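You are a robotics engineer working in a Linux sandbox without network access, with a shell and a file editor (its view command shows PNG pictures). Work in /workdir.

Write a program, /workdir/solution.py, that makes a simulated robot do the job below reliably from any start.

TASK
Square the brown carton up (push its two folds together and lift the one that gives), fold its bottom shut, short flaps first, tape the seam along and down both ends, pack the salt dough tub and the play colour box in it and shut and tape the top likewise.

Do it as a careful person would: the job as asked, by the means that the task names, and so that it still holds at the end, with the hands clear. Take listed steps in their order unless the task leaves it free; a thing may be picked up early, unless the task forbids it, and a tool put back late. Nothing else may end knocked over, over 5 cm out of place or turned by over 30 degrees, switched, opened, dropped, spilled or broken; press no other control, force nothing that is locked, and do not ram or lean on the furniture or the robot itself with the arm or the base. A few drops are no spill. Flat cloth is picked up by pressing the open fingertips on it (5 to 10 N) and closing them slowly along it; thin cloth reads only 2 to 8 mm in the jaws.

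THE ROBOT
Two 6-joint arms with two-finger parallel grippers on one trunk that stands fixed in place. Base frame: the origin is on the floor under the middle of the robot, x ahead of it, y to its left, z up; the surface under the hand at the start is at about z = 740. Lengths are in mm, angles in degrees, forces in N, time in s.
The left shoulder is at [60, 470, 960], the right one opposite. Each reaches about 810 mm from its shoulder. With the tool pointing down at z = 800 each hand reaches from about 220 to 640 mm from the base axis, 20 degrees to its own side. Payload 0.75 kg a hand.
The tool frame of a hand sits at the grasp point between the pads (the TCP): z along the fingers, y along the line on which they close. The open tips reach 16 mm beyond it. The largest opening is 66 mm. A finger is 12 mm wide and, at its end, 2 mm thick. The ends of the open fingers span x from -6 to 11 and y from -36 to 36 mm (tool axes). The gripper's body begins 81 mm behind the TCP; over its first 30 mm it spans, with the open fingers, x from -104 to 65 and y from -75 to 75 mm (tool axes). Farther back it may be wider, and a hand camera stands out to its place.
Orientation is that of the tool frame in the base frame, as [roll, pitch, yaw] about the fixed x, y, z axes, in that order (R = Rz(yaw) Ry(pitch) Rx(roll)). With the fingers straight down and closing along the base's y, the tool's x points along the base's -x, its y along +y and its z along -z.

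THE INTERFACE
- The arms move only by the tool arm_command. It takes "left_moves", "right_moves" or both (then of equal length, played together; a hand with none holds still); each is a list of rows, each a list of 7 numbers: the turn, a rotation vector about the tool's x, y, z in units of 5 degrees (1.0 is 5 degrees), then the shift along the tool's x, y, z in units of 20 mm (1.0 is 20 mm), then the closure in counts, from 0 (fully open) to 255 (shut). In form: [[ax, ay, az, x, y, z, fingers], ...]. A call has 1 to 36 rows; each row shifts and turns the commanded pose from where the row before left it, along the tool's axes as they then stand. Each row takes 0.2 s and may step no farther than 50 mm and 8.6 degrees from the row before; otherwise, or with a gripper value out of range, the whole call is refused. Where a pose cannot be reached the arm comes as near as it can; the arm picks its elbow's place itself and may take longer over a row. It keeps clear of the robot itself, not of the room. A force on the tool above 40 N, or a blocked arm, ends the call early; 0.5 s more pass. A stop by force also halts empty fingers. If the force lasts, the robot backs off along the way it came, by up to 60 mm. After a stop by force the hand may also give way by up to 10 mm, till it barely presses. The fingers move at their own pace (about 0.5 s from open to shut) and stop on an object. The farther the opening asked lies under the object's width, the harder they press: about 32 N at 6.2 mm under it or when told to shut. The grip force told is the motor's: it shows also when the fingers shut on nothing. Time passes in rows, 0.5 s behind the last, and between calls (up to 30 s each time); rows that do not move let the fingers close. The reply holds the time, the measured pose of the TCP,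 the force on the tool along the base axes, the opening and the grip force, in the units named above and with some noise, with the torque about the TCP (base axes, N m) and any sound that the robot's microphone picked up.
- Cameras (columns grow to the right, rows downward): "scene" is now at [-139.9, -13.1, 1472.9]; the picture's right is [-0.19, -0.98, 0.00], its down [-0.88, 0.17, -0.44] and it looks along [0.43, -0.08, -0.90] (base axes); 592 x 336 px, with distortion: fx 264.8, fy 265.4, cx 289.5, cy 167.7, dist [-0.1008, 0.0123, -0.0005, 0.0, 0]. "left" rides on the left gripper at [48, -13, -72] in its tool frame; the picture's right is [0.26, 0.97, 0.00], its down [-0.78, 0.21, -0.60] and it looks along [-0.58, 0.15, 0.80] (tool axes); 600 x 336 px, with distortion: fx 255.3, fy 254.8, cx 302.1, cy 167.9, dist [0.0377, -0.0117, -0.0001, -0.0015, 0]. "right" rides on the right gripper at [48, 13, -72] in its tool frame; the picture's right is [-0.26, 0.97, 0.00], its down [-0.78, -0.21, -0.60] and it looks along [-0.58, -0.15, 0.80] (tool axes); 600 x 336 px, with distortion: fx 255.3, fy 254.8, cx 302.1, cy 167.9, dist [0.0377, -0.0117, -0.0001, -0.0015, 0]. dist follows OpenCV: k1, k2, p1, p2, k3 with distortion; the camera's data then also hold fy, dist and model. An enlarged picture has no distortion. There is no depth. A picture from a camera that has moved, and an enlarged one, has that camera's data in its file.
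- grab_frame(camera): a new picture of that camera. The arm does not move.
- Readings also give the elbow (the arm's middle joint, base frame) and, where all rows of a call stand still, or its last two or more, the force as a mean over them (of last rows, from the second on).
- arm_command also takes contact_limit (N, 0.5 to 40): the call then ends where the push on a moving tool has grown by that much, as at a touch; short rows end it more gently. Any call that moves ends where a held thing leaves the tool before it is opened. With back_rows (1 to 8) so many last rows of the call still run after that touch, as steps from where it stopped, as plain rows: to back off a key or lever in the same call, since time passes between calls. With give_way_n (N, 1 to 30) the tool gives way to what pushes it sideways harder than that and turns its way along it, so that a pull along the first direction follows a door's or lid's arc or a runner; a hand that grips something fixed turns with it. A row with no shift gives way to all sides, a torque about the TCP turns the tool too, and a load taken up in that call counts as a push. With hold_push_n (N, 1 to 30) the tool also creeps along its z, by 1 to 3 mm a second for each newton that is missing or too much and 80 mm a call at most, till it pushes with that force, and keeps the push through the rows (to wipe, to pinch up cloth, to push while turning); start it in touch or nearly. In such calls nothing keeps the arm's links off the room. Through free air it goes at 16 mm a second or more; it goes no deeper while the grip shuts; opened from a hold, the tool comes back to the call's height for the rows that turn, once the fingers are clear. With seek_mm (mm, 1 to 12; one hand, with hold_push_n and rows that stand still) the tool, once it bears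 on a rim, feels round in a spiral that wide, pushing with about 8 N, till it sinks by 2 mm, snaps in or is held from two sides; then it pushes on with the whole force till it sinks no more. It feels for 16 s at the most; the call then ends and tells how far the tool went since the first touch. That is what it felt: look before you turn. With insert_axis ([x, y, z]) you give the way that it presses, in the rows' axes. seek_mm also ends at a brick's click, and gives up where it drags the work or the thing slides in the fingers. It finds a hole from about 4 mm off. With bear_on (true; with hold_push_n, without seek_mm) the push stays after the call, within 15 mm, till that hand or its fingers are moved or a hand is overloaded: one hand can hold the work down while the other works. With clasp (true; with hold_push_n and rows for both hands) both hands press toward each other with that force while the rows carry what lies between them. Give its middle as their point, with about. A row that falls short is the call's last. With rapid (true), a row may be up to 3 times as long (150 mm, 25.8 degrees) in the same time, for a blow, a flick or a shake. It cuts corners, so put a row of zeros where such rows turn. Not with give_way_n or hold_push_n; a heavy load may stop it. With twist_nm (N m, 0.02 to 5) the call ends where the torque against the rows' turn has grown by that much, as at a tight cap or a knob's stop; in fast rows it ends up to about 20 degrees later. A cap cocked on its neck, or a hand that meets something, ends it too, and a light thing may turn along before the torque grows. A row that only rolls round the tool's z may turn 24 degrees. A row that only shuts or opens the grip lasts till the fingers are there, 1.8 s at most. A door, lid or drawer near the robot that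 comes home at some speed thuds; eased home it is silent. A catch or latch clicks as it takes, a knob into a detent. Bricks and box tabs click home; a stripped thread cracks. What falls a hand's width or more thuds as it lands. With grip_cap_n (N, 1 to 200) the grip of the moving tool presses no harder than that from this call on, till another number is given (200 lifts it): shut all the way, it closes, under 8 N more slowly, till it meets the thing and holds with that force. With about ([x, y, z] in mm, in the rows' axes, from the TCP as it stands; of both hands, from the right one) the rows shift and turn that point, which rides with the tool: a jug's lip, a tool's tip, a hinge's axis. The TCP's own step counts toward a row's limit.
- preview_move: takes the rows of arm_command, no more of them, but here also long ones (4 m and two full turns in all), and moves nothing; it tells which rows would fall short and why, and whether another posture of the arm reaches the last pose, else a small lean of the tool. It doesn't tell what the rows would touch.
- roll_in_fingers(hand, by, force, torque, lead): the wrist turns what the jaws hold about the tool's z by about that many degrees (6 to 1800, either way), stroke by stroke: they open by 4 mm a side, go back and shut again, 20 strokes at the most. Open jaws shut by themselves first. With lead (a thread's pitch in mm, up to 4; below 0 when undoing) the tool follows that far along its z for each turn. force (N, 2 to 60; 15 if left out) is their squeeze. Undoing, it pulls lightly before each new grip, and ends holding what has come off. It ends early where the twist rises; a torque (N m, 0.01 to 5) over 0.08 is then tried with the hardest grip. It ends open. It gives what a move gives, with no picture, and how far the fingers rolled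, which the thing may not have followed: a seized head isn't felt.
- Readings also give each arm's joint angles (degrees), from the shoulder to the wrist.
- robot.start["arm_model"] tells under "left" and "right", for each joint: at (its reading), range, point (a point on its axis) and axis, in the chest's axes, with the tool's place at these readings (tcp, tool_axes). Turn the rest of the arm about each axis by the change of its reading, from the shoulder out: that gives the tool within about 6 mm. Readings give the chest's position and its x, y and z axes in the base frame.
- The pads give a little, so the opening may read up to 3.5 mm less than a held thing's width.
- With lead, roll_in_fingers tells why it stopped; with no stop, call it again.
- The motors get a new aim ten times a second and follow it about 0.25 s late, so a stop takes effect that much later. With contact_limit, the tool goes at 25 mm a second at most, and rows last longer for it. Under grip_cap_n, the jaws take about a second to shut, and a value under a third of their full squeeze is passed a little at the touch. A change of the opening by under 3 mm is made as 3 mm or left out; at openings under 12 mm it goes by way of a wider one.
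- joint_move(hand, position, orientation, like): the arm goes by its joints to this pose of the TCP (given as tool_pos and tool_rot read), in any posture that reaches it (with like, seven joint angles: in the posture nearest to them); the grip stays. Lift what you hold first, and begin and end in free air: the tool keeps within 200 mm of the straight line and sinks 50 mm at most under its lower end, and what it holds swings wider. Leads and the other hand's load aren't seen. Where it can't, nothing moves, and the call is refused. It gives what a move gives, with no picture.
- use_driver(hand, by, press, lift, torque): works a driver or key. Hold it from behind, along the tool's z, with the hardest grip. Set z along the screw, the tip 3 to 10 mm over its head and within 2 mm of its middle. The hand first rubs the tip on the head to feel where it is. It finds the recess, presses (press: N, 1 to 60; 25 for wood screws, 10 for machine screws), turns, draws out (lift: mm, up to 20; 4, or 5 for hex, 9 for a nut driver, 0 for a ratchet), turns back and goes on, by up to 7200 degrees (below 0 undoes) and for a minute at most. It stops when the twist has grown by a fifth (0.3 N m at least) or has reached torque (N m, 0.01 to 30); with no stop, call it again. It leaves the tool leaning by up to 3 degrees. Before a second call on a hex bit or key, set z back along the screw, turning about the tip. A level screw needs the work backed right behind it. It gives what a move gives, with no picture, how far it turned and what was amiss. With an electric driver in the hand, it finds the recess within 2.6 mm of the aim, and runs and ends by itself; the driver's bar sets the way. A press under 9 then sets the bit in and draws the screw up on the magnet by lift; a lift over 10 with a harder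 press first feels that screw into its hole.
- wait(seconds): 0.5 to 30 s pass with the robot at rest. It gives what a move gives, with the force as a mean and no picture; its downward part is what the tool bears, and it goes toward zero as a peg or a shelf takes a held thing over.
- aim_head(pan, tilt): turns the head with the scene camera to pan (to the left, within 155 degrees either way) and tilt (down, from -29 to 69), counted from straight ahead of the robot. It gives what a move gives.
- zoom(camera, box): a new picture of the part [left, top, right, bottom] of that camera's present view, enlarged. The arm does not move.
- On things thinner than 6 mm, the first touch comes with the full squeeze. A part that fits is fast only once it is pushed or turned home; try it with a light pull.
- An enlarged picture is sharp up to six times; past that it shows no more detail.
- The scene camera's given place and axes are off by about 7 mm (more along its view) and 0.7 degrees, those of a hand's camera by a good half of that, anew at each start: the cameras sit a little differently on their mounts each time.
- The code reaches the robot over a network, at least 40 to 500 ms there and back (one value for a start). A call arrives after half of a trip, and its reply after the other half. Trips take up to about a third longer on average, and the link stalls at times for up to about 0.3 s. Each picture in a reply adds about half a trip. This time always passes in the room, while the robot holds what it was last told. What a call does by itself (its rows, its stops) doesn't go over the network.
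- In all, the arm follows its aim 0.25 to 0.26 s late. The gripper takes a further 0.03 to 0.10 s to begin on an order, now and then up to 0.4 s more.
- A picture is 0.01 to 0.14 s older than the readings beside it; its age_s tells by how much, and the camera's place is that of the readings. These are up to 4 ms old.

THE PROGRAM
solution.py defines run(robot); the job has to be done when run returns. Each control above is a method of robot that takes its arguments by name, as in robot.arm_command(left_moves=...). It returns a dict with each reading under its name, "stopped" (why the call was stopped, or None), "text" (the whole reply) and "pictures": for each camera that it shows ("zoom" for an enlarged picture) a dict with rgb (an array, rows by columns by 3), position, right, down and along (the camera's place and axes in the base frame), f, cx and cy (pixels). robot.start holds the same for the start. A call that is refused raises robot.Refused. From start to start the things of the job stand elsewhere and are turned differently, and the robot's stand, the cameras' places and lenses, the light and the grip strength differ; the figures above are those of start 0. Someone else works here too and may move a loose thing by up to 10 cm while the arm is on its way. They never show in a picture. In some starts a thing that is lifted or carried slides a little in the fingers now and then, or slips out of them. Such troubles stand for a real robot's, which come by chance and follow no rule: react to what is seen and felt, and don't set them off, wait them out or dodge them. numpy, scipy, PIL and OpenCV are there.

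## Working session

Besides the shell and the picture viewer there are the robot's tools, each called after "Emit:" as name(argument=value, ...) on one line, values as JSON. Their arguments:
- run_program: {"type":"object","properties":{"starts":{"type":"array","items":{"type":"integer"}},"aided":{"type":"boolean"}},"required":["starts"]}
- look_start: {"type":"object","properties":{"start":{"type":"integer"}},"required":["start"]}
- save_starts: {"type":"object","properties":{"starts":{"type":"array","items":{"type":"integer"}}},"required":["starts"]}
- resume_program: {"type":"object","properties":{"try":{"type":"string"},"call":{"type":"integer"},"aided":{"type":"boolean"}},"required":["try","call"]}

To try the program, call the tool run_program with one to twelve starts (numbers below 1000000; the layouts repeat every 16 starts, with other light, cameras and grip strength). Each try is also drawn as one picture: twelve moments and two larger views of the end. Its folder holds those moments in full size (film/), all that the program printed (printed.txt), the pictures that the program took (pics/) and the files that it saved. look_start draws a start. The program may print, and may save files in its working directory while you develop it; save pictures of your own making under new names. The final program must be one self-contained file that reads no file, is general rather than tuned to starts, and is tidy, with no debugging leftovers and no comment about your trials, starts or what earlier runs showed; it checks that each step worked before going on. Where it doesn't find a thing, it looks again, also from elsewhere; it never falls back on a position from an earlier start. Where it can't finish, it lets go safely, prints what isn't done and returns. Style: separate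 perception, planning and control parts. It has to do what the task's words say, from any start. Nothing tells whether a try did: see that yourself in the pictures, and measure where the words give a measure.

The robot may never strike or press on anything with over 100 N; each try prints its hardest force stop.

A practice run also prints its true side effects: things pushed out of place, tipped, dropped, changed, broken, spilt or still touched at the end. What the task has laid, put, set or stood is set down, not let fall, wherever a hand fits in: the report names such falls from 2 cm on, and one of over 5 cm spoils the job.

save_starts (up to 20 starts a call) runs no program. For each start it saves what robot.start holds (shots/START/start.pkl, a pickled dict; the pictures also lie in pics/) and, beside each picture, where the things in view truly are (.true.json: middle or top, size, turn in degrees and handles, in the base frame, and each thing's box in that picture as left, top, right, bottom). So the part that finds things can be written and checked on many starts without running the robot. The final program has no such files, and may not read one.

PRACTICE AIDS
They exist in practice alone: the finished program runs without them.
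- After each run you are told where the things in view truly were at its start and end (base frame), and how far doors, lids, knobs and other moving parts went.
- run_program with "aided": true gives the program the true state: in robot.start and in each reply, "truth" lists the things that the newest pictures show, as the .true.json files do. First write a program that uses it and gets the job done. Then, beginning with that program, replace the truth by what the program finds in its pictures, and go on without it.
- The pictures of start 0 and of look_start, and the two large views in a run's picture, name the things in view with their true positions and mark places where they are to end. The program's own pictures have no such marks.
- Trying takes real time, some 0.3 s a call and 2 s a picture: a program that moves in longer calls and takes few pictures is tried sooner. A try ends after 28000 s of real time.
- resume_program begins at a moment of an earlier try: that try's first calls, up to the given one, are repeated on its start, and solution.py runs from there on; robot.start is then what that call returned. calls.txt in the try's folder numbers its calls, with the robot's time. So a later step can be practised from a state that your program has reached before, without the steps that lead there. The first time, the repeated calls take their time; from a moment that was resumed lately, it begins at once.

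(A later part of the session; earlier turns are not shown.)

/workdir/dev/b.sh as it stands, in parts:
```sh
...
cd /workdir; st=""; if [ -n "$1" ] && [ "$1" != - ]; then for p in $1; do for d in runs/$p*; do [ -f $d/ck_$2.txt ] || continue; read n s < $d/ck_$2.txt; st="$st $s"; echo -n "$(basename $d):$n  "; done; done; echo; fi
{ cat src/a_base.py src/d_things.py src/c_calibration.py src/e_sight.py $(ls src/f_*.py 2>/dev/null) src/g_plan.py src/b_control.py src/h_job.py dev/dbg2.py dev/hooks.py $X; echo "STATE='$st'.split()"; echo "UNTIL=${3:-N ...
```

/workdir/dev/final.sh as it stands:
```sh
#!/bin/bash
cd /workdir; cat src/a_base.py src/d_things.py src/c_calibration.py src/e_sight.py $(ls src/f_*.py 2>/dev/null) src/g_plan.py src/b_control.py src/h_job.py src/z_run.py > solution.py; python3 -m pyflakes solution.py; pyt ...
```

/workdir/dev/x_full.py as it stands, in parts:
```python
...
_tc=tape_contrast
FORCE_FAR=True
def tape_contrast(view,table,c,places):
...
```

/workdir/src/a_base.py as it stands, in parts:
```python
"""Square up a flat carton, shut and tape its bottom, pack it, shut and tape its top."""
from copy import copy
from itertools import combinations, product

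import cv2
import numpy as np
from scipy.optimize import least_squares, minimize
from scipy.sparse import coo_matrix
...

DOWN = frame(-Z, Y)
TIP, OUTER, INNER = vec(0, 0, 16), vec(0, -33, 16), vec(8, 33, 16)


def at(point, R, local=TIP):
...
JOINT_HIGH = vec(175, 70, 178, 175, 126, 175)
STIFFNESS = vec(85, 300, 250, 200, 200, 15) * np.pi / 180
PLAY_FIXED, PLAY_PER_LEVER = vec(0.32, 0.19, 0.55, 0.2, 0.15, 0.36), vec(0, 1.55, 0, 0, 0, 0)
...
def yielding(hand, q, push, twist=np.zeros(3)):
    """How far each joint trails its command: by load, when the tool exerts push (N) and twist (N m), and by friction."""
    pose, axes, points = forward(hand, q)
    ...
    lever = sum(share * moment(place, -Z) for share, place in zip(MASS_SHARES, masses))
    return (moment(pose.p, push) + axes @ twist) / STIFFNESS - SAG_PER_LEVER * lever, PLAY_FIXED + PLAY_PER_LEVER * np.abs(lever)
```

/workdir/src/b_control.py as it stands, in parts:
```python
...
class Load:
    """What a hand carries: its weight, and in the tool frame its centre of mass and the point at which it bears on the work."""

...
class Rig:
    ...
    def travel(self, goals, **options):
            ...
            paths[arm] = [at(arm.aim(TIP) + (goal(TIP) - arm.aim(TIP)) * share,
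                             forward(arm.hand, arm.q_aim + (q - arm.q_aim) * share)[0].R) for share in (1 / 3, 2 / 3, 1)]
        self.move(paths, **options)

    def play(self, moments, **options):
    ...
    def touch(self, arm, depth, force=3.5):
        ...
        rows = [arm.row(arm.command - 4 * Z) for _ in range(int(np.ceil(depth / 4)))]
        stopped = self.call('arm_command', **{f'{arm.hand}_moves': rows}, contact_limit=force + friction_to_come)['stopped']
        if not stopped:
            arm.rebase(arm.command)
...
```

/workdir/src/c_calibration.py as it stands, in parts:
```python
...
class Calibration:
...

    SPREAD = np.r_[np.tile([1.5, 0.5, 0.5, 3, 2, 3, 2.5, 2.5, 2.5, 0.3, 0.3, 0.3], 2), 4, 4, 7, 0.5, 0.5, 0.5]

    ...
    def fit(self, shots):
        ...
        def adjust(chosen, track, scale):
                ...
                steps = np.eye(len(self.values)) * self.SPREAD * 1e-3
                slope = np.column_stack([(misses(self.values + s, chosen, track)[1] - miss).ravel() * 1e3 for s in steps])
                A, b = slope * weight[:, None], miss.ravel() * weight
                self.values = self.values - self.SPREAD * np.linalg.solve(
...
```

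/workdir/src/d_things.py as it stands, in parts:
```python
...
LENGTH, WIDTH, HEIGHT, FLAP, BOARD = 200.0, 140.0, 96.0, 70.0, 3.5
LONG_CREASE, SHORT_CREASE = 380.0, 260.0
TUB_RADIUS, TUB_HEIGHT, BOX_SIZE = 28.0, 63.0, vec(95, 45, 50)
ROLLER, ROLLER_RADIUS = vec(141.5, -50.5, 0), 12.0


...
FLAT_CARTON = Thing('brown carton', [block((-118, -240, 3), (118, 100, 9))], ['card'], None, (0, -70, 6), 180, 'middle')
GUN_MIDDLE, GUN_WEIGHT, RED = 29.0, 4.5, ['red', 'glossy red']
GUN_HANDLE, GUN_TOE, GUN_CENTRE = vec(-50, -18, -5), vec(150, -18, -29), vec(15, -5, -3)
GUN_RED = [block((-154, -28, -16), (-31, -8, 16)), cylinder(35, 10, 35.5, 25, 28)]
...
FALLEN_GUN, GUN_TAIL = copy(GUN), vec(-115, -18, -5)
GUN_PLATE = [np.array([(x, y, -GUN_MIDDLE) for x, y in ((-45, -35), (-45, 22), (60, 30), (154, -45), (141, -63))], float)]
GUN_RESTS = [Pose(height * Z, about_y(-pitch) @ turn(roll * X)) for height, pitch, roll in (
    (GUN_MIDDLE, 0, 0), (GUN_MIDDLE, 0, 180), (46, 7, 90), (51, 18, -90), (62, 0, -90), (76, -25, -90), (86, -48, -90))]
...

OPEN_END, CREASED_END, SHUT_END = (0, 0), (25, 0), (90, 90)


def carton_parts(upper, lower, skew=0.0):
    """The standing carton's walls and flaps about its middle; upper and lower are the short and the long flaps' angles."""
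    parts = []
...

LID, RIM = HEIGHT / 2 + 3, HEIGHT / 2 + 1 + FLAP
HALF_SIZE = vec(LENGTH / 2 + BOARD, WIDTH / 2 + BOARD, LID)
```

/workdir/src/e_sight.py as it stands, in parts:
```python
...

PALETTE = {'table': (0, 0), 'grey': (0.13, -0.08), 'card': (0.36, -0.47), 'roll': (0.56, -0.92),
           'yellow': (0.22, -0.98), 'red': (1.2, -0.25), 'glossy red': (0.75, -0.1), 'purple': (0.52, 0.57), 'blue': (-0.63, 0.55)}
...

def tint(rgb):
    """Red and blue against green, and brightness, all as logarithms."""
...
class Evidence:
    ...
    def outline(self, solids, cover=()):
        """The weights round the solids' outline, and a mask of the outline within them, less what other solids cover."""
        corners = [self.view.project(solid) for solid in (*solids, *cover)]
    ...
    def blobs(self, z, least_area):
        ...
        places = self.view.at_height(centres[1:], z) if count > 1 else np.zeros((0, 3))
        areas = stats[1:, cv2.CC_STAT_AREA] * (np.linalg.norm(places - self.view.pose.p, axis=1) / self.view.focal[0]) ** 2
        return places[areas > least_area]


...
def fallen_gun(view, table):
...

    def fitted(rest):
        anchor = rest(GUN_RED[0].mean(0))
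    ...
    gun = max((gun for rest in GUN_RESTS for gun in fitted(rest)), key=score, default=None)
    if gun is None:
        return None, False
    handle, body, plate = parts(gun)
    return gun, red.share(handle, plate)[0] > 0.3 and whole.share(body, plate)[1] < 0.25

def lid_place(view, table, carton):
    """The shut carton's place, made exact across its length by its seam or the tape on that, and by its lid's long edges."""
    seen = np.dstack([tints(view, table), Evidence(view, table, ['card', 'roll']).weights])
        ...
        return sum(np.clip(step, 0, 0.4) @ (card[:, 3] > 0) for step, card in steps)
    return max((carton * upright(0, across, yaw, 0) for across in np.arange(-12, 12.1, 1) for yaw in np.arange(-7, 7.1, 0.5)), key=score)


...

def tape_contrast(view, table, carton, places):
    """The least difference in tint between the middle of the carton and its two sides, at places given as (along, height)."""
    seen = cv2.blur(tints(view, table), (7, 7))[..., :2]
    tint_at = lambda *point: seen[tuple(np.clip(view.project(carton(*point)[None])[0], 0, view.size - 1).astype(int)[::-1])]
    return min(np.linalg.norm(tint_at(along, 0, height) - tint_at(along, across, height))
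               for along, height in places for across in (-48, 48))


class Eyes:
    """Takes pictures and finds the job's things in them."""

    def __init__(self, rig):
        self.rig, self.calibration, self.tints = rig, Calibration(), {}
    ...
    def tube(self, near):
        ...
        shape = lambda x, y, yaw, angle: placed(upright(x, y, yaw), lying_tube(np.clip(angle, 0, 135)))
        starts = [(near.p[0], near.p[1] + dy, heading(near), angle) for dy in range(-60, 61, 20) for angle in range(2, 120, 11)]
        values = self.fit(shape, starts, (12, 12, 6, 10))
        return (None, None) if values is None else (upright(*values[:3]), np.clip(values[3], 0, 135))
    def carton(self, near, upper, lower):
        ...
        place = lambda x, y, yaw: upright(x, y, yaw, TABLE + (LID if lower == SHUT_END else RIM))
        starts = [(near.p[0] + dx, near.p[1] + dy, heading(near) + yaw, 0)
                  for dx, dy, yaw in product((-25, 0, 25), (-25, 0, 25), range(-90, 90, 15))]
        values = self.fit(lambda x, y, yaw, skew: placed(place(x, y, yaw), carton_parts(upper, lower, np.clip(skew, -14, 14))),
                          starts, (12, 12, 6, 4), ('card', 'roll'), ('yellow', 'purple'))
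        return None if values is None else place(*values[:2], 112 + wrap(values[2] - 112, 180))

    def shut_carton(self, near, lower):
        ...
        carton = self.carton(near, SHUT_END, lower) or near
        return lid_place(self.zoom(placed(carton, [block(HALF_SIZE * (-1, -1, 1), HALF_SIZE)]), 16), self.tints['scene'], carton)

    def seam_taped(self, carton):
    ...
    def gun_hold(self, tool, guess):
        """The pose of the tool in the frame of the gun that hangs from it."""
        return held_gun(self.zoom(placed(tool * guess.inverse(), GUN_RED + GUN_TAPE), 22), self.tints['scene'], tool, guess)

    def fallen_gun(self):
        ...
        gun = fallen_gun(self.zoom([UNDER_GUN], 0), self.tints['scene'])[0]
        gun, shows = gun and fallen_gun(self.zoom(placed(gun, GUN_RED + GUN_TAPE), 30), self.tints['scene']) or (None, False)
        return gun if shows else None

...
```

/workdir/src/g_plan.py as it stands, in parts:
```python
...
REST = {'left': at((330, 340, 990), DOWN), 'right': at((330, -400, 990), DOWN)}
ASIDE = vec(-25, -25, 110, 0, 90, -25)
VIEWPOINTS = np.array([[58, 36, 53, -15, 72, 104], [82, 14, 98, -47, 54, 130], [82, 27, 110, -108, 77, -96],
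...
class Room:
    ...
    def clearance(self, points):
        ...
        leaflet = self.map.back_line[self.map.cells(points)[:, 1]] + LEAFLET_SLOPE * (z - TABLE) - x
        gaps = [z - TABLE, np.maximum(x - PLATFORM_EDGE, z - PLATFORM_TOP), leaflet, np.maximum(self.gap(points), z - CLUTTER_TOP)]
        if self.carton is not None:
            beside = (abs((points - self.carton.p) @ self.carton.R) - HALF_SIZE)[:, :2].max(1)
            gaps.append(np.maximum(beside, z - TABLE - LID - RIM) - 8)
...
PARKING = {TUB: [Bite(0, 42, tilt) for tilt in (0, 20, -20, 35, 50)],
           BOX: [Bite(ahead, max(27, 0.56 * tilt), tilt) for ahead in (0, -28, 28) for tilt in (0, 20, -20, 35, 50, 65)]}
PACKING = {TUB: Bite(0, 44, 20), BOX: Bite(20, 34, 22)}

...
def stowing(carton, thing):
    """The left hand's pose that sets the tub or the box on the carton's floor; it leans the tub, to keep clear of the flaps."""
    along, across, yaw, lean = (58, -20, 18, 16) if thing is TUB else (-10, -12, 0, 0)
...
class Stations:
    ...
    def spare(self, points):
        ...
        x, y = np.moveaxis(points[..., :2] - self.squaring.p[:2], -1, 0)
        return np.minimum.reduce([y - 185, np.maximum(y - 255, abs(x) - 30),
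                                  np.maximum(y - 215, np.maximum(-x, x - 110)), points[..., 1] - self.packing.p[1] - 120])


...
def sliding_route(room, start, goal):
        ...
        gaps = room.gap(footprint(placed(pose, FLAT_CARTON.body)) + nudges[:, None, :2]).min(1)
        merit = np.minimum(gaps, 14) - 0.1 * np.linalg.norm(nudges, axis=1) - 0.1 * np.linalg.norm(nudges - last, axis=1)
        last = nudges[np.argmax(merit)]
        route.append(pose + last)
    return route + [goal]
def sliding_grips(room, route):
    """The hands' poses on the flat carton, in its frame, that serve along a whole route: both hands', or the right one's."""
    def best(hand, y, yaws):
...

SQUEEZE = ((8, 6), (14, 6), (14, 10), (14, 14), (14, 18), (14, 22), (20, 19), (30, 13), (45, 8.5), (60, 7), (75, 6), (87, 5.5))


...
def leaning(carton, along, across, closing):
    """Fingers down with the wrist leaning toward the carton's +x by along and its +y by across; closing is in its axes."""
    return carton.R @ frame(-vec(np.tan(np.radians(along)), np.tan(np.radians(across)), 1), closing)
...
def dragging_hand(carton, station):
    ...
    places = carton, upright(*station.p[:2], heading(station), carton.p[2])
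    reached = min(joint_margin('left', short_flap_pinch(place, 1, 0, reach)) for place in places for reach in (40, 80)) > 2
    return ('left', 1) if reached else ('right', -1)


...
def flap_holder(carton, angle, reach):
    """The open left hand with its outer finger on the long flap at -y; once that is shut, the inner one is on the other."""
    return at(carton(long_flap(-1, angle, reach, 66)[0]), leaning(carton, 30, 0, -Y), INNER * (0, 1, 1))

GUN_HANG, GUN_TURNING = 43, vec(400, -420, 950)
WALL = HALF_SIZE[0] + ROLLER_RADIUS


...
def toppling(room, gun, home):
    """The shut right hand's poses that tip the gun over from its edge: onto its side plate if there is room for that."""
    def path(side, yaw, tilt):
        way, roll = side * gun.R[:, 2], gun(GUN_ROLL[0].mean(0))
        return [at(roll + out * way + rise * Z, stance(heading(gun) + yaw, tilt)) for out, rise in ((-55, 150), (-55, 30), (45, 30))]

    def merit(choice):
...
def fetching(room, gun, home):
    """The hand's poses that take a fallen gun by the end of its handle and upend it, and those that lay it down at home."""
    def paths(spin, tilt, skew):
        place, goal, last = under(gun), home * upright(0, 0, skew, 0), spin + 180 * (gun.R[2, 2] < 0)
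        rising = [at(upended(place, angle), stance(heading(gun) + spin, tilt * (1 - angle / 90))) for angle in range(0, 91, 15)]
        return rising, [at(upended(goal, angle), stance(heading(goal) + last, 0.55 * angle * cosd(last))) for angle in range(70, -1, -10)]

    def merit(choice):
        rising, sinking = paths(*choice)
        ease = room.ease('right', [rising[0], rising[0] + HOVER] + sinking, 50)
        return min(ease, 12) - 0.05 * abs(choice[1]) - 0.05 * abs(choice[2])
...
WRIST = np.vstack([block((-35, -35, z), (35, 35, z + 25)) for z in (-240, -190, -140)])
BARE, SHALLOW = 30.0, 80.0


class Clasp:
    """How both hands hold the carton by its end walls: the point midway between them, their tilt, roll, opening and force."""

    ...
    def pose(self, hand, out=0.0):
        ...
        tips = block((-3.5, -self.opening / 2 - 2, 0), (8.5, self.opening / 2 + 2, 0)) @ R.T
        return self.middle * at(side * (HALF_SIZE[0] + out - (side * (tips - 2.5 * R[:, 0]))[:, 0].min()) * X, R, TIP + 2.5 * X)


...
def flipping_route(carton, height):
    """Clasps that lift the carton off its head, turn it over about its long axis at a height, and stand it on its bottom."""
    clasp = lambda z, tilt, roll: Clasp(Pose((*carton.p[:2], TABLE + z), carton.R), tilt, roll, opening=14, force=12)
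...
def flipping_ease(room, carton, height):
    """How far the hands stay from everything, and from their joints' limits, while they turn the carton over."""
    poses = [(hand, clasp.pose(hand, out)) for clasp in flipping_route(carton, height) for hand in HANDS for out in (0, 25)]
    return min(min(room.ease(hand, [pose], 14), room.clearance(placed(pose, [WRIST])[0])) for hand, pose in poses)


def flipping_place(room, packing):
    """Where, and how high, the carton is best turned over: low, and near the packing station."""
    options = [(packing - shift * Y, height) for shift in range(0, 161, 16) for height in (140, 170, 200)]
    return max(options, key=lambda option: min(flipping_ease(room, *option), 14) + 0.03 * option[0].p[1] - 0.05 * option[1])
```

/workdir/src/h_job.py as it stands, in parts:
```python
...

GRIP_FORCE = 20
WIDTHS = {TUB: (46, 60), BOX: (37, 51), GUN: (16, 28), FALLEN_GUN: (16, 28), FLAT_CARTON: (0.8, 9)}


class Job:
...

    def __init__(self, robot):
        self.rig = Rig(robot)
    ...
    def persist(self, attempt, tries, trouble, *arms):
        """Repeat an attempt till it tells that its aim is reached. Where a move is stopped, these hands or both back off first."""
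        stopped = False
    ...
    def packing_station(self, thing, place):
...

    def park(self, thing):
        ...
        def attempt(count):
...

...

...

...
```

```bash
cd /workdir && cat > dev/tidy1.py <<'E'
import sys; sys.path.insert(0,'dev')
from ed import *
A,D,C,S,G,B,H=('src/'+f for f in('a_base.py','d_things.py','c_calibration.py','e_sight.py','g_plan.py','b_control.py','h_job.py'))
# ---- base
sub(A,'''"""Square up a flat carton, shut and tape its bottom, pack it, shut and tape its top."""
''','''"""Square up a flat carton, shut and tape its bottom, pack it, shut and tape its top.

The parts, in order: geometry and the models of the arms and the things; perception (cameras, outlines, Eyes);
planning (free space, stations, grips and routes); control (Arm, Rig); and the job's steps with their checks (Job).
Lengths are in mm, angles in degrees, forces in N.
"""
''')
sub(A,'''DOWN = frame(-Z, Y)
TIP, OUTER, INNER = vec(0, 0, 16), vec(0, -33, 16), vec(8, 33, 16)
''','''DOWN = frame(-Z, Y)
# Points of the tool: midway between the fingertips, and the open hand's outer and inner fingertip.
TIP, OUTER, INNER = vec(0, 0, 16), vec(0, -33, 16), vec(8, 33, 16)
''')
sub(A,'''STIFFNESS = vec(''','''# How the soft joints give: their stiffness in N m a degree, their play by friction and their sag under the arm's weight.
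STIFFNESS = vec(''')
sub(A,'''    """How far each joint trails its command: by load, when the tool exerts push (N) and twist (N m), and by friction."""''',
'''    """How far each joint trails its command: by load, when the tool exerts push and twist (N m), and by friction."""''')
sub(A,'''    return (moment(pose.p, push) + axes @ twist) / STIFFNESS - SAG_PER_LEVER * lever, PLAY_FIXED + PLAY_PER_LEVER * np.abs(lever)
''','''    by_load = (moment(pose.p, push) + axes @ twist) / STIFFNESS - SAG_PER_LEVER * lever
    return by_load, PLAY_FIXED + PLAY_PER_LEVER * np.abs(lever)
''')
# ---- things
sub(D,'''LONG_CREASE, SHORT_CREASE = 380.0, 260.0
''','''LONG_CREASE, SHORT_CREASE = 380.0, 260.0  # the moments that fold the flaps, in N mm
''')
sub(D,'''ROLLER, ROLLER_RADIUS = vec(141.5, -50.5, 0), 12.0
''','')
sub(D,'''GUN_MIDDLE, GUN_WEIGHT, RED = 29.0, 4.5, ['red', 'glossy red']
''','''
# The tape gun, about its middle: x from the handle to the roller, z away from the side plate that it lies on.
GUN_MIDDLE, GUN_WEIGHT, RED = 29.0, 4.5, ['red', 'glossy red']
ROLLER, ROLLER_RADIUS = vec(141.5, -50.5, 0), 12.0
''')
sub(D,'''GUN_PLATE = [np.array([(x, y, -GUN_MIDDLE) for x, y in ((-45, -35), (-45, 22), (60, 30), (154, -45), (141, -63))], float)]
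''','''GUN_PLATE = [np.column_stack([[(-45, -35), (-45, 22), (60, 30), (154, -45), (141, -63)], np.full(5, -GUN_MIDDLE)])]
''')
sub(D,'''OPEN_END, CREASED_END, SHUT_END = (0, 0), (25, 0), (90, 90)
''','''# An end of the carton is told by the angles of its short and its long flaps.
OPEN_END, CREASED_END, SHUT_END = (0, 0), (25, 0), (90, 90)
''')
sub(D,'''    """The standing carton's walls and flaps about its middle; upper and lower are the short and the long flaps' angles."""''',
'''    """The standing carton's walls and flaps about its middle, x along its length; upper and lower are its ends."""''')
sub(D,'''LID, RIM = HEIGHT / 2 + 3''','''# Heights over the carton's middle: of a shut end, and of the edges of open flaps.
LID, RIM = HEIGHT / 2 + 3''')
# ---- calibration
sub(C,'''                slope = np.column_stack([(misses(self.values + s, chosen, track)[1] - miss).ravel() * 1e3 for s in steps])
''','''                slope = np.column_stack([(misses(self.values + step, chosen, track)[1] - miss).ravel() * 1e3
                                         for step in steps])
''')
sub(C,'''    SPREAD = np.r_''','''    # Likely sizes of the errors: for each arm six joints, its camera's shift and turn; then the head camera's.
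    SPREAD = np.r_''')
# ---- sight
between(S,"PALETTE = {","def tint(rgb)",'''# Colours as tints against the table's.
PALETTE = {'table': (0, 0), 'grey': (0.13, -0.08), 'card': (0.36, -0.47), 'roll': (0.56, -0.92),
           'yellow': (0.22, -0.98), 'red': (1.2, -0.25), 'glossy red': (0.75, -0.1), 'purple': (0.52, 0.57),
           'blue': (-0.63, 0.55)}
# Parts of the table that fill one enlarged picture each.
ZONES = {'left': block((220, -100, TABLE), (700, 480, TABLE)), 'middle': block((180, -440, TABLE), (740, 220, TABLE)),
         'right': block((220, -760, TABLE), (720, -180, TABLE))}
BEHIND = block((480, -340, TABLE), (800, 120, TABLE + 60))
UNDER_GUN = block((180, -700, TABLE), (850, 200, TABLE + 100))


''')
sub(S,'''"""The weights round the solids' outline, and a mask of the outline within them, less what other solids cover."""''',
'''"""The weights round the solids' outline, and a mask of the outline, less what other solids cover."""''')
sub(S,'''        areas = stats[1:, cv2.CC_STAT_AREA] * (np.linalg.norm(places - self.view.pose.p, axis=1) / self.view.focal[0]) ** 2
        return places[areas > least_area]
''','''        pixel = np.linalg.norm(places - self.view.pose.p, axis=1) / self.view.focal[0]
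        return places[stats[1:, cv2.CC_STAT_AREA] * pixel ** 2 > least_area]
''')
between(S,"    def fitted(rest):","    if gun is None:",'''    fits = []
    for rest in GUN_RESTS:
        anchor = rest(GUN_RED[0].mean(0))
        starts = [(*(place - about_z(yaw) @ anchor)[:2], yaw) for place in red.blobs(TABLE + anchor[2], 500)
                  if 100 < place[0] < 850 and place[1] < 200 for yaw in range(0, 360, 15)]
        if starts:
            best = best_fit(lambda values: score(upright(*values) * rest), starts, (15, 15, 8), 3)
            fits.append(upright(*best) * rest)
    gun = max(fits, key=score, default=None)
''')
sub(S,'''"""The shut carton's place, made exact across its length by its seam or the tape on that, and by its lid's long edges."""''',
'''"""The shut carton's place, made exact across its length by its seam, or the tape on that, and its long edges."""''')
sub(S,'''    return max((carton * upright(0, across, yaw, 0) for across in np.arange(-12, 12.1, 1) for yaw in np.arange(-7, 7.1, 0.5)), key=score)
''','''    changes = product(np.arange(-12, 12.1, 1), np.arange(-7, 7.1, 0.5))
    return max((carton * upright(0, across, yaw, 0) for across, yaw in changes), key=score)
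''')
between(S,"def tape_contrast","class Eyes",'''def tape_contrast(view, table, carton, places):
    """The least difference in tint between the carton's middle and its two sides, at places (along, height)."""
    seen = cv2.blur(tints(view, table), (7, 7))[..., :2]

    def tint_at(*point):
        column, row = np.clip(view.project(carton(*point)), 0, view.size - 1).astype(int)
        return seen[row, column]
    return min(np.linalg.norm(tint_at(along, 0, height) - tint_at(along, across, height))
               for along, height in places for across in (-48, 48))


''')
sub(S,'''heading(near), angle) for dy in range(-60, 61, 20) for angle in range(2, 120, 11)]''','''heading(near), angle)
                  for dy in range(-60, 61, 20) for angle in range(2, 120, 11)]''')
sub(S,'''        starts = [(near.p[0] + dx, near.p[1] + dy, heading(near) + yaw, 0)
''','''        shape = lambda x, y, yaw, skew: placed(place(x, y, yaw), carton_parts(upper, lower, np.clip(skew, -14, 14)))
        starts = [(near.p[0] + dx, near.p[1] + dy, heading(near) + yaw, 0)
''')
sub(S,'''        values = self.fit(lambda x, y, yaw, skew: placed(place(x, y, yaw), carton_parts(upper, lower, np.clip(skew, -14, 14))),
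                          starts, (12, 12, 6, 4), ('card', 'roll'), ('yellow', 'purple'))
''','''        values = self.fit(shape, starts, (12, 12, 6, 4), ('card', 'roll'), ('yellow', 'purple'))
''')
sub(S,'''        return lid_place(self.zoom(placed(carton, [block(HALF_SIZE * (-1, -1, 1), HALF_SIZE)]), 16), self.tints['scene'], carton)
''','''        view = self.zoom(placed(carton, [block(HALF_SIZE * (-1, -1, 1), HALF_SIZE)]), 16)
        return lid_place(view, self.tints['scene'], carton)
''')
sub(S,'''        return held_gun(self.zoom(placed(tool * guess.inverse(), GUN_RED + GUN_TAPE), 22), self.tints['scene'], tool, guess)
''','''        view = self.zoom(placed(tool * guess.inverse(), GUN_RED + GUN_TAPE), 22)
        return held_gun(view, self.tints['scene'], tool, guess)
''')
sub(S,'''        gun, shows = gun and fallen_gun(self.zoom(placed(gun, GUN_RED + GUN_TAPE), 30), self.tints['scene']) or (None, False)
''','''        if gun is None:
            return None
        gun, shows = fallen_gun(self.zoom(placed(gun, GUN_RED + GUN_TAPE), 30), self.tints['scene'])
''')
# ---- planning
sub(G,'''ASIDE = vec(''','''# Joint angles of the right arm: out of the head's sight, and showing the table to the hand's camera from many sides.
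ASIDE = vec(''')
sub(G,'''        gaps = [z - TABLE, np.maximum(x - PLATFORM_EDGE, z - PLATFORM_TOP), leaflet, np.maximum(self.gap(points), z - CLUTTER_TOP)]
''','''        gaps = [z - TABLE, np.maximum(x - PLATFORM_EDGE, z - PLATFORM_TOP), leaflet,
                np.maximum(self.gap(points), z - CLUTTER_TOP)]
''')
sub(G,'''tilt) for ahead in (0, -28, 28) for tilt in (0, 20, -20, 35, 50, 65)]}''','''tilt)
                 for ahead in (0, -28, 28) for tilt in (0, 20, -20, 35, 50, 65)]}''')
sub(G,'''"""The left hand's pose that sets the tub or the box on the carton's floor; it leans the tub, to keep clear of the flaps."""''',
'''"""The left hand's pose that sets the tub or the box on the carton's floor; it leans the tub clear of the flaps."""''')
sub(G,'''        return np.minimum.reduce([y - 185, np.maximum(y - 255, abs(x) - 30),
                                  np.maximum(y - 215, np.maximum(-x, x - 110)), points[..., 1] - self.packing.p[1] - 120])
''','''        squaring = [y - 185, np.maximum(y - 255, abs(x) - 30), np.maximum(y - 215, np.maximum(-x, x - 110))]
        return np.minimum.reduce([*squaring, points[..., 1] - self.packing.p[1] - 120])
''')
sub(G,'''        merit = np.minimum(gaps, 14) - 0.1 * np.linalg.norm(nudges, axis=1) - 0.1 * np.linalg.norm(nudges - last, axis=1)
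        last = nudges[np.argmax(merit)]
''','''        detours = np.linalg.norm(nudges, axis=1) + np.linalg.norm(nudges - last, axis=1)
        last = nudges[np.argmax(np.minimum(gaps, 14) - 0.1 * detours)]
''')
sub(G,'''"""The hands' poses on the flat carton, in its frame, that serve along a whole route: both hands', or the right one's."""''',
'''"""Poses on the flat carton, in its frame, that serve along a whole route: for both hands, or the right one."""''')
sub(G,'''SQUEEZE = ((8, 6), (14, 6), (14, 10), (14, 14), (14, 18), (14, 22), (20, 19), (30, 13), (45, 8.5), (60, 7), (75, 6), (87, 5.5))
''','''# The stages of pushing the folds together: the angle that the right fold is lifted to, and the force.
SQUEEZE = ((8, 6), (14, 6), (14, 10), (14, 14), (14, 18), (14, 22), (20, 19), (30, 13), (45, 8.5), (60, 7), (75, 6),
           (87, 5.5))
''')
sub(G,'''"""Fingers down with the wrist leaning toward the carton's +x by along and its +y by across; closing is in its axes."""''',
'''"""Fingers down, the wrist leaning toward the carton's +x by along and +y by across; closing is in its axes."""''')
sub(G,'''    reached = min(joint_margin('left', short_flap_pinch(place, 1, 0, reach)) for place in places for reach in (40, 80)) > 2
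    return ('left', 1) if reached else ('right', -1)
''','''    margin = min(joint_margin('left', short_flap_pinch(place, 1, 0, reach)) for place in places for reach in (40, 80))
    return ('left', 1) if margin > 2 else ('right', -1)
''')
sub(G,'''"""The open left hand with its outer finger on the long flap at -y; once that is shut, the inner one is on the other."""''',
'''"""The open left hand with its outer finger on the long flap at -y; at 90, its inner one is on the other flap."""''')
sub(G,'''"""The shut right hand's poses that tip the gun over from its edge: onto its side plate if there is room for that."""''',
'''"""The shut right hand's poses that tip the gun over from its edge: onto its side plate if there is room."""''')
sub(G,'''stance(heading(gun) + yaw, tilt)) for out, rise in ((-55, 150), (-55, 30), (45, 30))]''','''stance(heading(gun) + yaw, tilt))
                for out, rise in ((-55, 150), (-55, 30), (45, 30))]''')
sub(G,'''"""The hand's poses that take a fallen gun by the end of its handle and upend it, and those that lay it down at home."""''',
'''"""The hand's poses that upend a fallen gun by the end of its handle, and those that lay it down at home."""''')
sub(G,'''tilt * (1 - angle / 90))) for angle in range(0, 91, 15)]
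        return rising, [at(upended(goal, angle), stance(heading(goal) + last, 0.55 * angle * cosd(last))) for angle in range(70, -1, -10)]
''','''tilt * (1 - angle / 90)))
                  for angle in range(0, 91, 15)]
        sinking = [at(upended(goal, angle), stance(heading(goal) + last, 0.55 * angle * cosd(last)))
                   for angle in range(70, -1, -10)]
        return rising, sinking
''')
sub(G,'''"""How both hands hold the carton by its end walls: the point midway between them, their tilt, roll, opening and force."""''',
'''"""How both hands hold the carton by its end walls: the point midway, their tilt, roll, opening and force."""''')
sub(G,'''        return self.middle * at(side * (HALF_SIZE[0] + out - (side * (tips - 2.5 * R[:, 0]))[:, 0].min()) * X, R, TIP + 2.5 * X)
''','''        innermost = (side * (tips - 2.5 * R[:, 0]))[:, 0].min()
        return self.middle * at(side * (HALF_SIZE[0] + out - innermost) * X, R, TIP + 2.5 * X)
''')
sub(G,'''"""Clasps that lift the carton off its head, turn it over about its long axis at a height, and stand it on its bottom."""''',
'''"""Clasps that lift the carton off its head, turn it over about its long axis at a height, and set it down."""''')
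sub(G,'''    poses = [(hand, clasp.pose(hand, out)) for clasp in flipping_route(carton, height) for hand in HANDS for out in (0, 25)]
''','''    poses = [(hand, clasp.pose(hand, out))
             for clasp in flipping_route(carton, height) for hand in HANDS for out in (0, 25)]
''')
sub(G,'''    options = [(packing - shift * Y, height) for shift in range(0, 161, 16) for height in (140, 170, 200)]
    return max(options, key=lambda option: min(flipping_ease(room, *option), 14) + 0.03 * option[0].p[1] - 0.05 * option[1])
''','''    def merit(option):
        place, height = option
        return min(flipping_ease(room, place, height), 14) + 0.03 * place.p[1] - 0.05 * height
    return max(((packing - shift * Y, height) for shift in range(0, 161, 16) for height in (140, 170, 200)), key=merit)
''')
sub(G,'''GUN_HANG, GUN_TURNING = 43, vec(400, -420, 950)
WALL = HALF_SIZE[0] + ROLLER_RADIUS
''','''# How far the gun hangs down from the fingers, where it is turned in the air, and where its roller meets an end wall.
GUN_HANG, GUN_TURNING, WALL = 43, vec(400, -420, 950), HALF_SIZE[0] + ROLLER_RADIUS
''')
sub(G,'''BARE, SHALLOW = 30.0, 80.0
''','''BARE, SHALLOW = 30.0, 80.0  # how far from the walls' middle they are free of tape; the hands' tilt near the table
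''')
# ---- control
sub(B,'''"""What a hand carries: its weight, and in the tool frame its centre of mass and the point at which it bears on the work."""''',
'''"""What a hand carries: its weight, and in the tool frame its centre of mass and where it bears on the work."""''')
sub(B,'''                             forward(arm.hand, arm.q_aim + (q - arm.q_aim) * share)[0].R) for share in (1 / 3, 2 / 3, 1)]
''','''                             forward(arm.hand, arm.q_aim + (q - arm.q_aim) * share)[0].R)
                          for share in (1 / 3, 2 / 3, 1)]
''')
sub(B,'''        stopped = self.call('arm_command', **{f'{arm.hand}_moves': rows}, contact_limit=force + friction_to_come)['stopped']
''','''        reply = self.call('arm_command', **{f'{arm.hand}_moves': rows}, contact_limit=force + friction_to_come)
        stopped = reply['stopped']
''')
# ---- job
sub(H,'''"""Repeat an attempt till it tells that its aim is reached. Where a move is stopped, these hands or both back off first."""''',
'''"""Repeat an attempt till it tells that its aim is reached. After a stop, these hands or both back off first."""''')
sub(H,'''        options = [self.stations.packing + vec(0, -shift, LID) for shift in (0, 20, 40, 55)]
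        return first_good(options, lambda carton: packing_ease(self.room(thing, FLAT_CARTON, carton=carton), thing, place), 11)
''','''        ease = lambda carton: packing_ease(self.room(thing, FLAT_CARTON, carton=carton), thing, place)
        return first_good([self.stations.packing + vec(0, -shift, LID) for shift in (0, 20, 40, 55)], ease, 11)
''')
sub(H,'''"""Stand the tub or the box where the left hand can take it for packing, and where it is not in the way till then."""''',
'''"""Stand the tub or the box where the left hand can take it for packing, and out of the way till then."""''')
sub(H,'''                return setting if arm is self.right or setting < 0 else min(setting, self.packing_station(thing, spot)[1])
''','''                if arm is self.right or setting < 0:
                    return setting
                return min(setting, self.packing_station(thing, spot)[1])
''')
sub(H,'''"""Push the carton's two folds together and lift the right one. Gives the carton's place once its walls stand."""''',
'''"""Push the carton's two folds together and lift the right one. Gives its place once its walls stand."""''')
sub(H,'''            left.push, right.push = place.R @ vec(0, -way[1], -3), place.R @ (way - np.interp(angle, (20, 45), (0, 1.5)) * Z)
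''','''            left.push = place.R @ vec(0, -way[1], -3)
            right.push = place.R @ (way - np.interp(angle, (20, 45), (0, 1.5)) * Z)
''')
sub(H,'''        rig.move({arm: [short_flap_pinch(place, side, 0, 42) for place in between([start, self.felt(arm)], 30, 9)]}, step=8, spin=2.5)
''','''        route = between([start, self.felt(arm)], 30, 9)
        rig.move({arm: [short_flap_pinch(place, side, 0, 42) for place in route]}, step=8, spin=2.5)
''')
sub(H,'''"""Pinch each short flap and bend it part way in: so it is easy to fold, and keeps the open tube from shearing."""''',
'''"""Pinch each short flap and bend it part way in: so it folds easily and keeps the open tube from shearing."""''')
sub(H,'''"""Upend the gun by its handle, whichever side it lies on, and lay it down on its side plate where it belongs."""''',
'''"""Upend the gun by its handle, whichever side it lies on, and lay it on its side plate where it belongs."""''')
sub(H,'''"""Roll on along the seam. Gives the height at which the roller seems to run; None once it is over the near edge."""''',
'''"""Roll on along the seam. Gives the height at which the roller seems to run; None beyond the near edge."""''')
sub(H,'''"""Roll the tape up the far end, along the seam and down the near end, and cut it. True if it went on in one piece."""''',
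'''"""Roll the tape up the far end, along the seam and down the near end, and cut it. True if it is whole."""''')
sub(H,'''GRIP_FORCE = 20
WIDTHS =''','''GRIP_FORCE = 20
# The jaws' openings that tell that a thing is held.
WIDTHS =''')
E
python3 dev/tidy1.py && awk 'length>120 {print FILENAME":"FNR": "$0}' src/*.py; dev/final.sh 2>&1 | tail -2
cat > dev/unused.py <<'E'
import ast,re,collections
s=open('/workdir/solution.py').read(); t=ast.parse(s)
names=collections.Counter(re.findall(r'[A-Za-z_]\w*',re.sub(r'""".*?"""','',s,flags=re.S)))
for n in ast.walk(t):
    if isinstance(n,(ast.FunctionDef,ast.ClassDef)) and names[n.name]<2: print('def',n.name)
    if isinstance(n,ast.Name) and isinstance(n.ctx,ast.Store) and names[n.id]<2: print('name',n.id,n.lineno)
    if isinstance(n,ast.Attribute) and isinstance(n.ctx,ast.Store) and names[n.attr]<2: print('attr',n.attr,n.lineno)
    if isinstance(n,ast.FunctionDef):
        st={x.id for x in ast.walk(n) if isinstance(x,ast.Name) and isinstance(x.ctx,ast.Store)}|{a.arg for a in n.args.args}
        ld={x.id for x in ast.walk(n) if isinstance(x,ast.Name) and isinstance(x.ctx,ast.Load)}
        for v in st-ld-{'_','self'}: print('local',n.name,v)
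import builtins
defined={x.id for x in ast.walk(t) if isinstance(x,ast.Name) and isinstance(x.ctx,ast.Store)}|{a.arg for a in ast.walk(t) if isinstance(a,ast.arg)}|{n.name for n in ast.walk(t) if isinstance(n,(ast.FunctionDef,ast.ClassDef))}|{(a.asname or a.name) for a in ast.walk(t) if isinstance(a,ast.alias)}|set(dir(builtins))|{h.name for h in ast.walk(t) if isinstance(h,ast.ExceptHandler)}
print('undefined',{x.id for x in ast.walk(t) if isinstance(x,ast.Name)}-defined)
print('no doc:',[n.name for n in ast.walk(t) if isinstance(n,(ast.FunctionDef,ast.ClassDef)) and not ast.get_docstring(n) and n.end_lineno-n.lineno>8 and n.col_offset<=4 and n.name!='__init__'])
E
python3 dev/unused.py
```

```text
src/a_base.py:116: # How the soft joints give: their stiffness in N m a degree, their play by friction and their sag under the arm's weight.
python3.13: No module named pyflakes
2346 solution.py
def run
def __call__
def __mul__
def __add__
def __sub__
undefined set()
no doc: ['run', 'square_up', 'stand_up', 'fold_flaps', 'pack']
```

```bash
cd /workdir && python3 - <<'E'
import sys; sys.path.insert(0,'dev')
from ed import *
H='src/h_job.py'
sub('src/a_base.py',"# How the soft joints give: their stiffness in N m a degree, their play by friction and their sag under the arm's weight.","# How the soft joints give: their stiffness in N m a degree, their play by friction, and their sag by weight.")
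sub(H,"    def square_up(self):\n",'    def square_up(self):\n        """Open the flat carton to a tube, and see that its walls stay square by themselves."""\n')
sub(H,"    def stand_up(self):\n",'    def stand_up(self):\n        """Stand the squared carton at the taping station with its bottom up."""\n')
sub(H,"    def fold_flaps(self, lower):\n",'    def fold_flaps(self, lower):\n        """Shut the upper end, short flaps first; lower tells how the other end is. The left hand stays on it."""\n')
sub(H,"    def pack(self, thing):\n",'    def pack(self, thing):\n        """Put the tub or the box into the carton, and see that it is there."""\n')
sub(H,"    def steps(self):\n",'    def steps(self):\n        """The steps in their order, each with its name."""\n')
open('src/z_run.py','w').write('''

def run(robot):
    """Do the whole job; where a step fails for good, let go and tell what is left undone."""
    job = Job(robot)
    steps = job.steps()
    for done, (_, step) in enumerate(steps):
        try:
            step()
        except Exception as trouble:
            job.give_up()
            print(f'Stopped: {trouble}. Not done: ' + '; '.join(name for name, _ in steps[done:]) + '.')
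            return
    print('The carton is packed, and taped at the bottom and the top.')
''')
sub('dev/x_full.py','FORCE_FAR=True','FORCE_FAR=False')
E
X="dev/x_full.py" dev/b.sh - -
```

```text
(no output)
```

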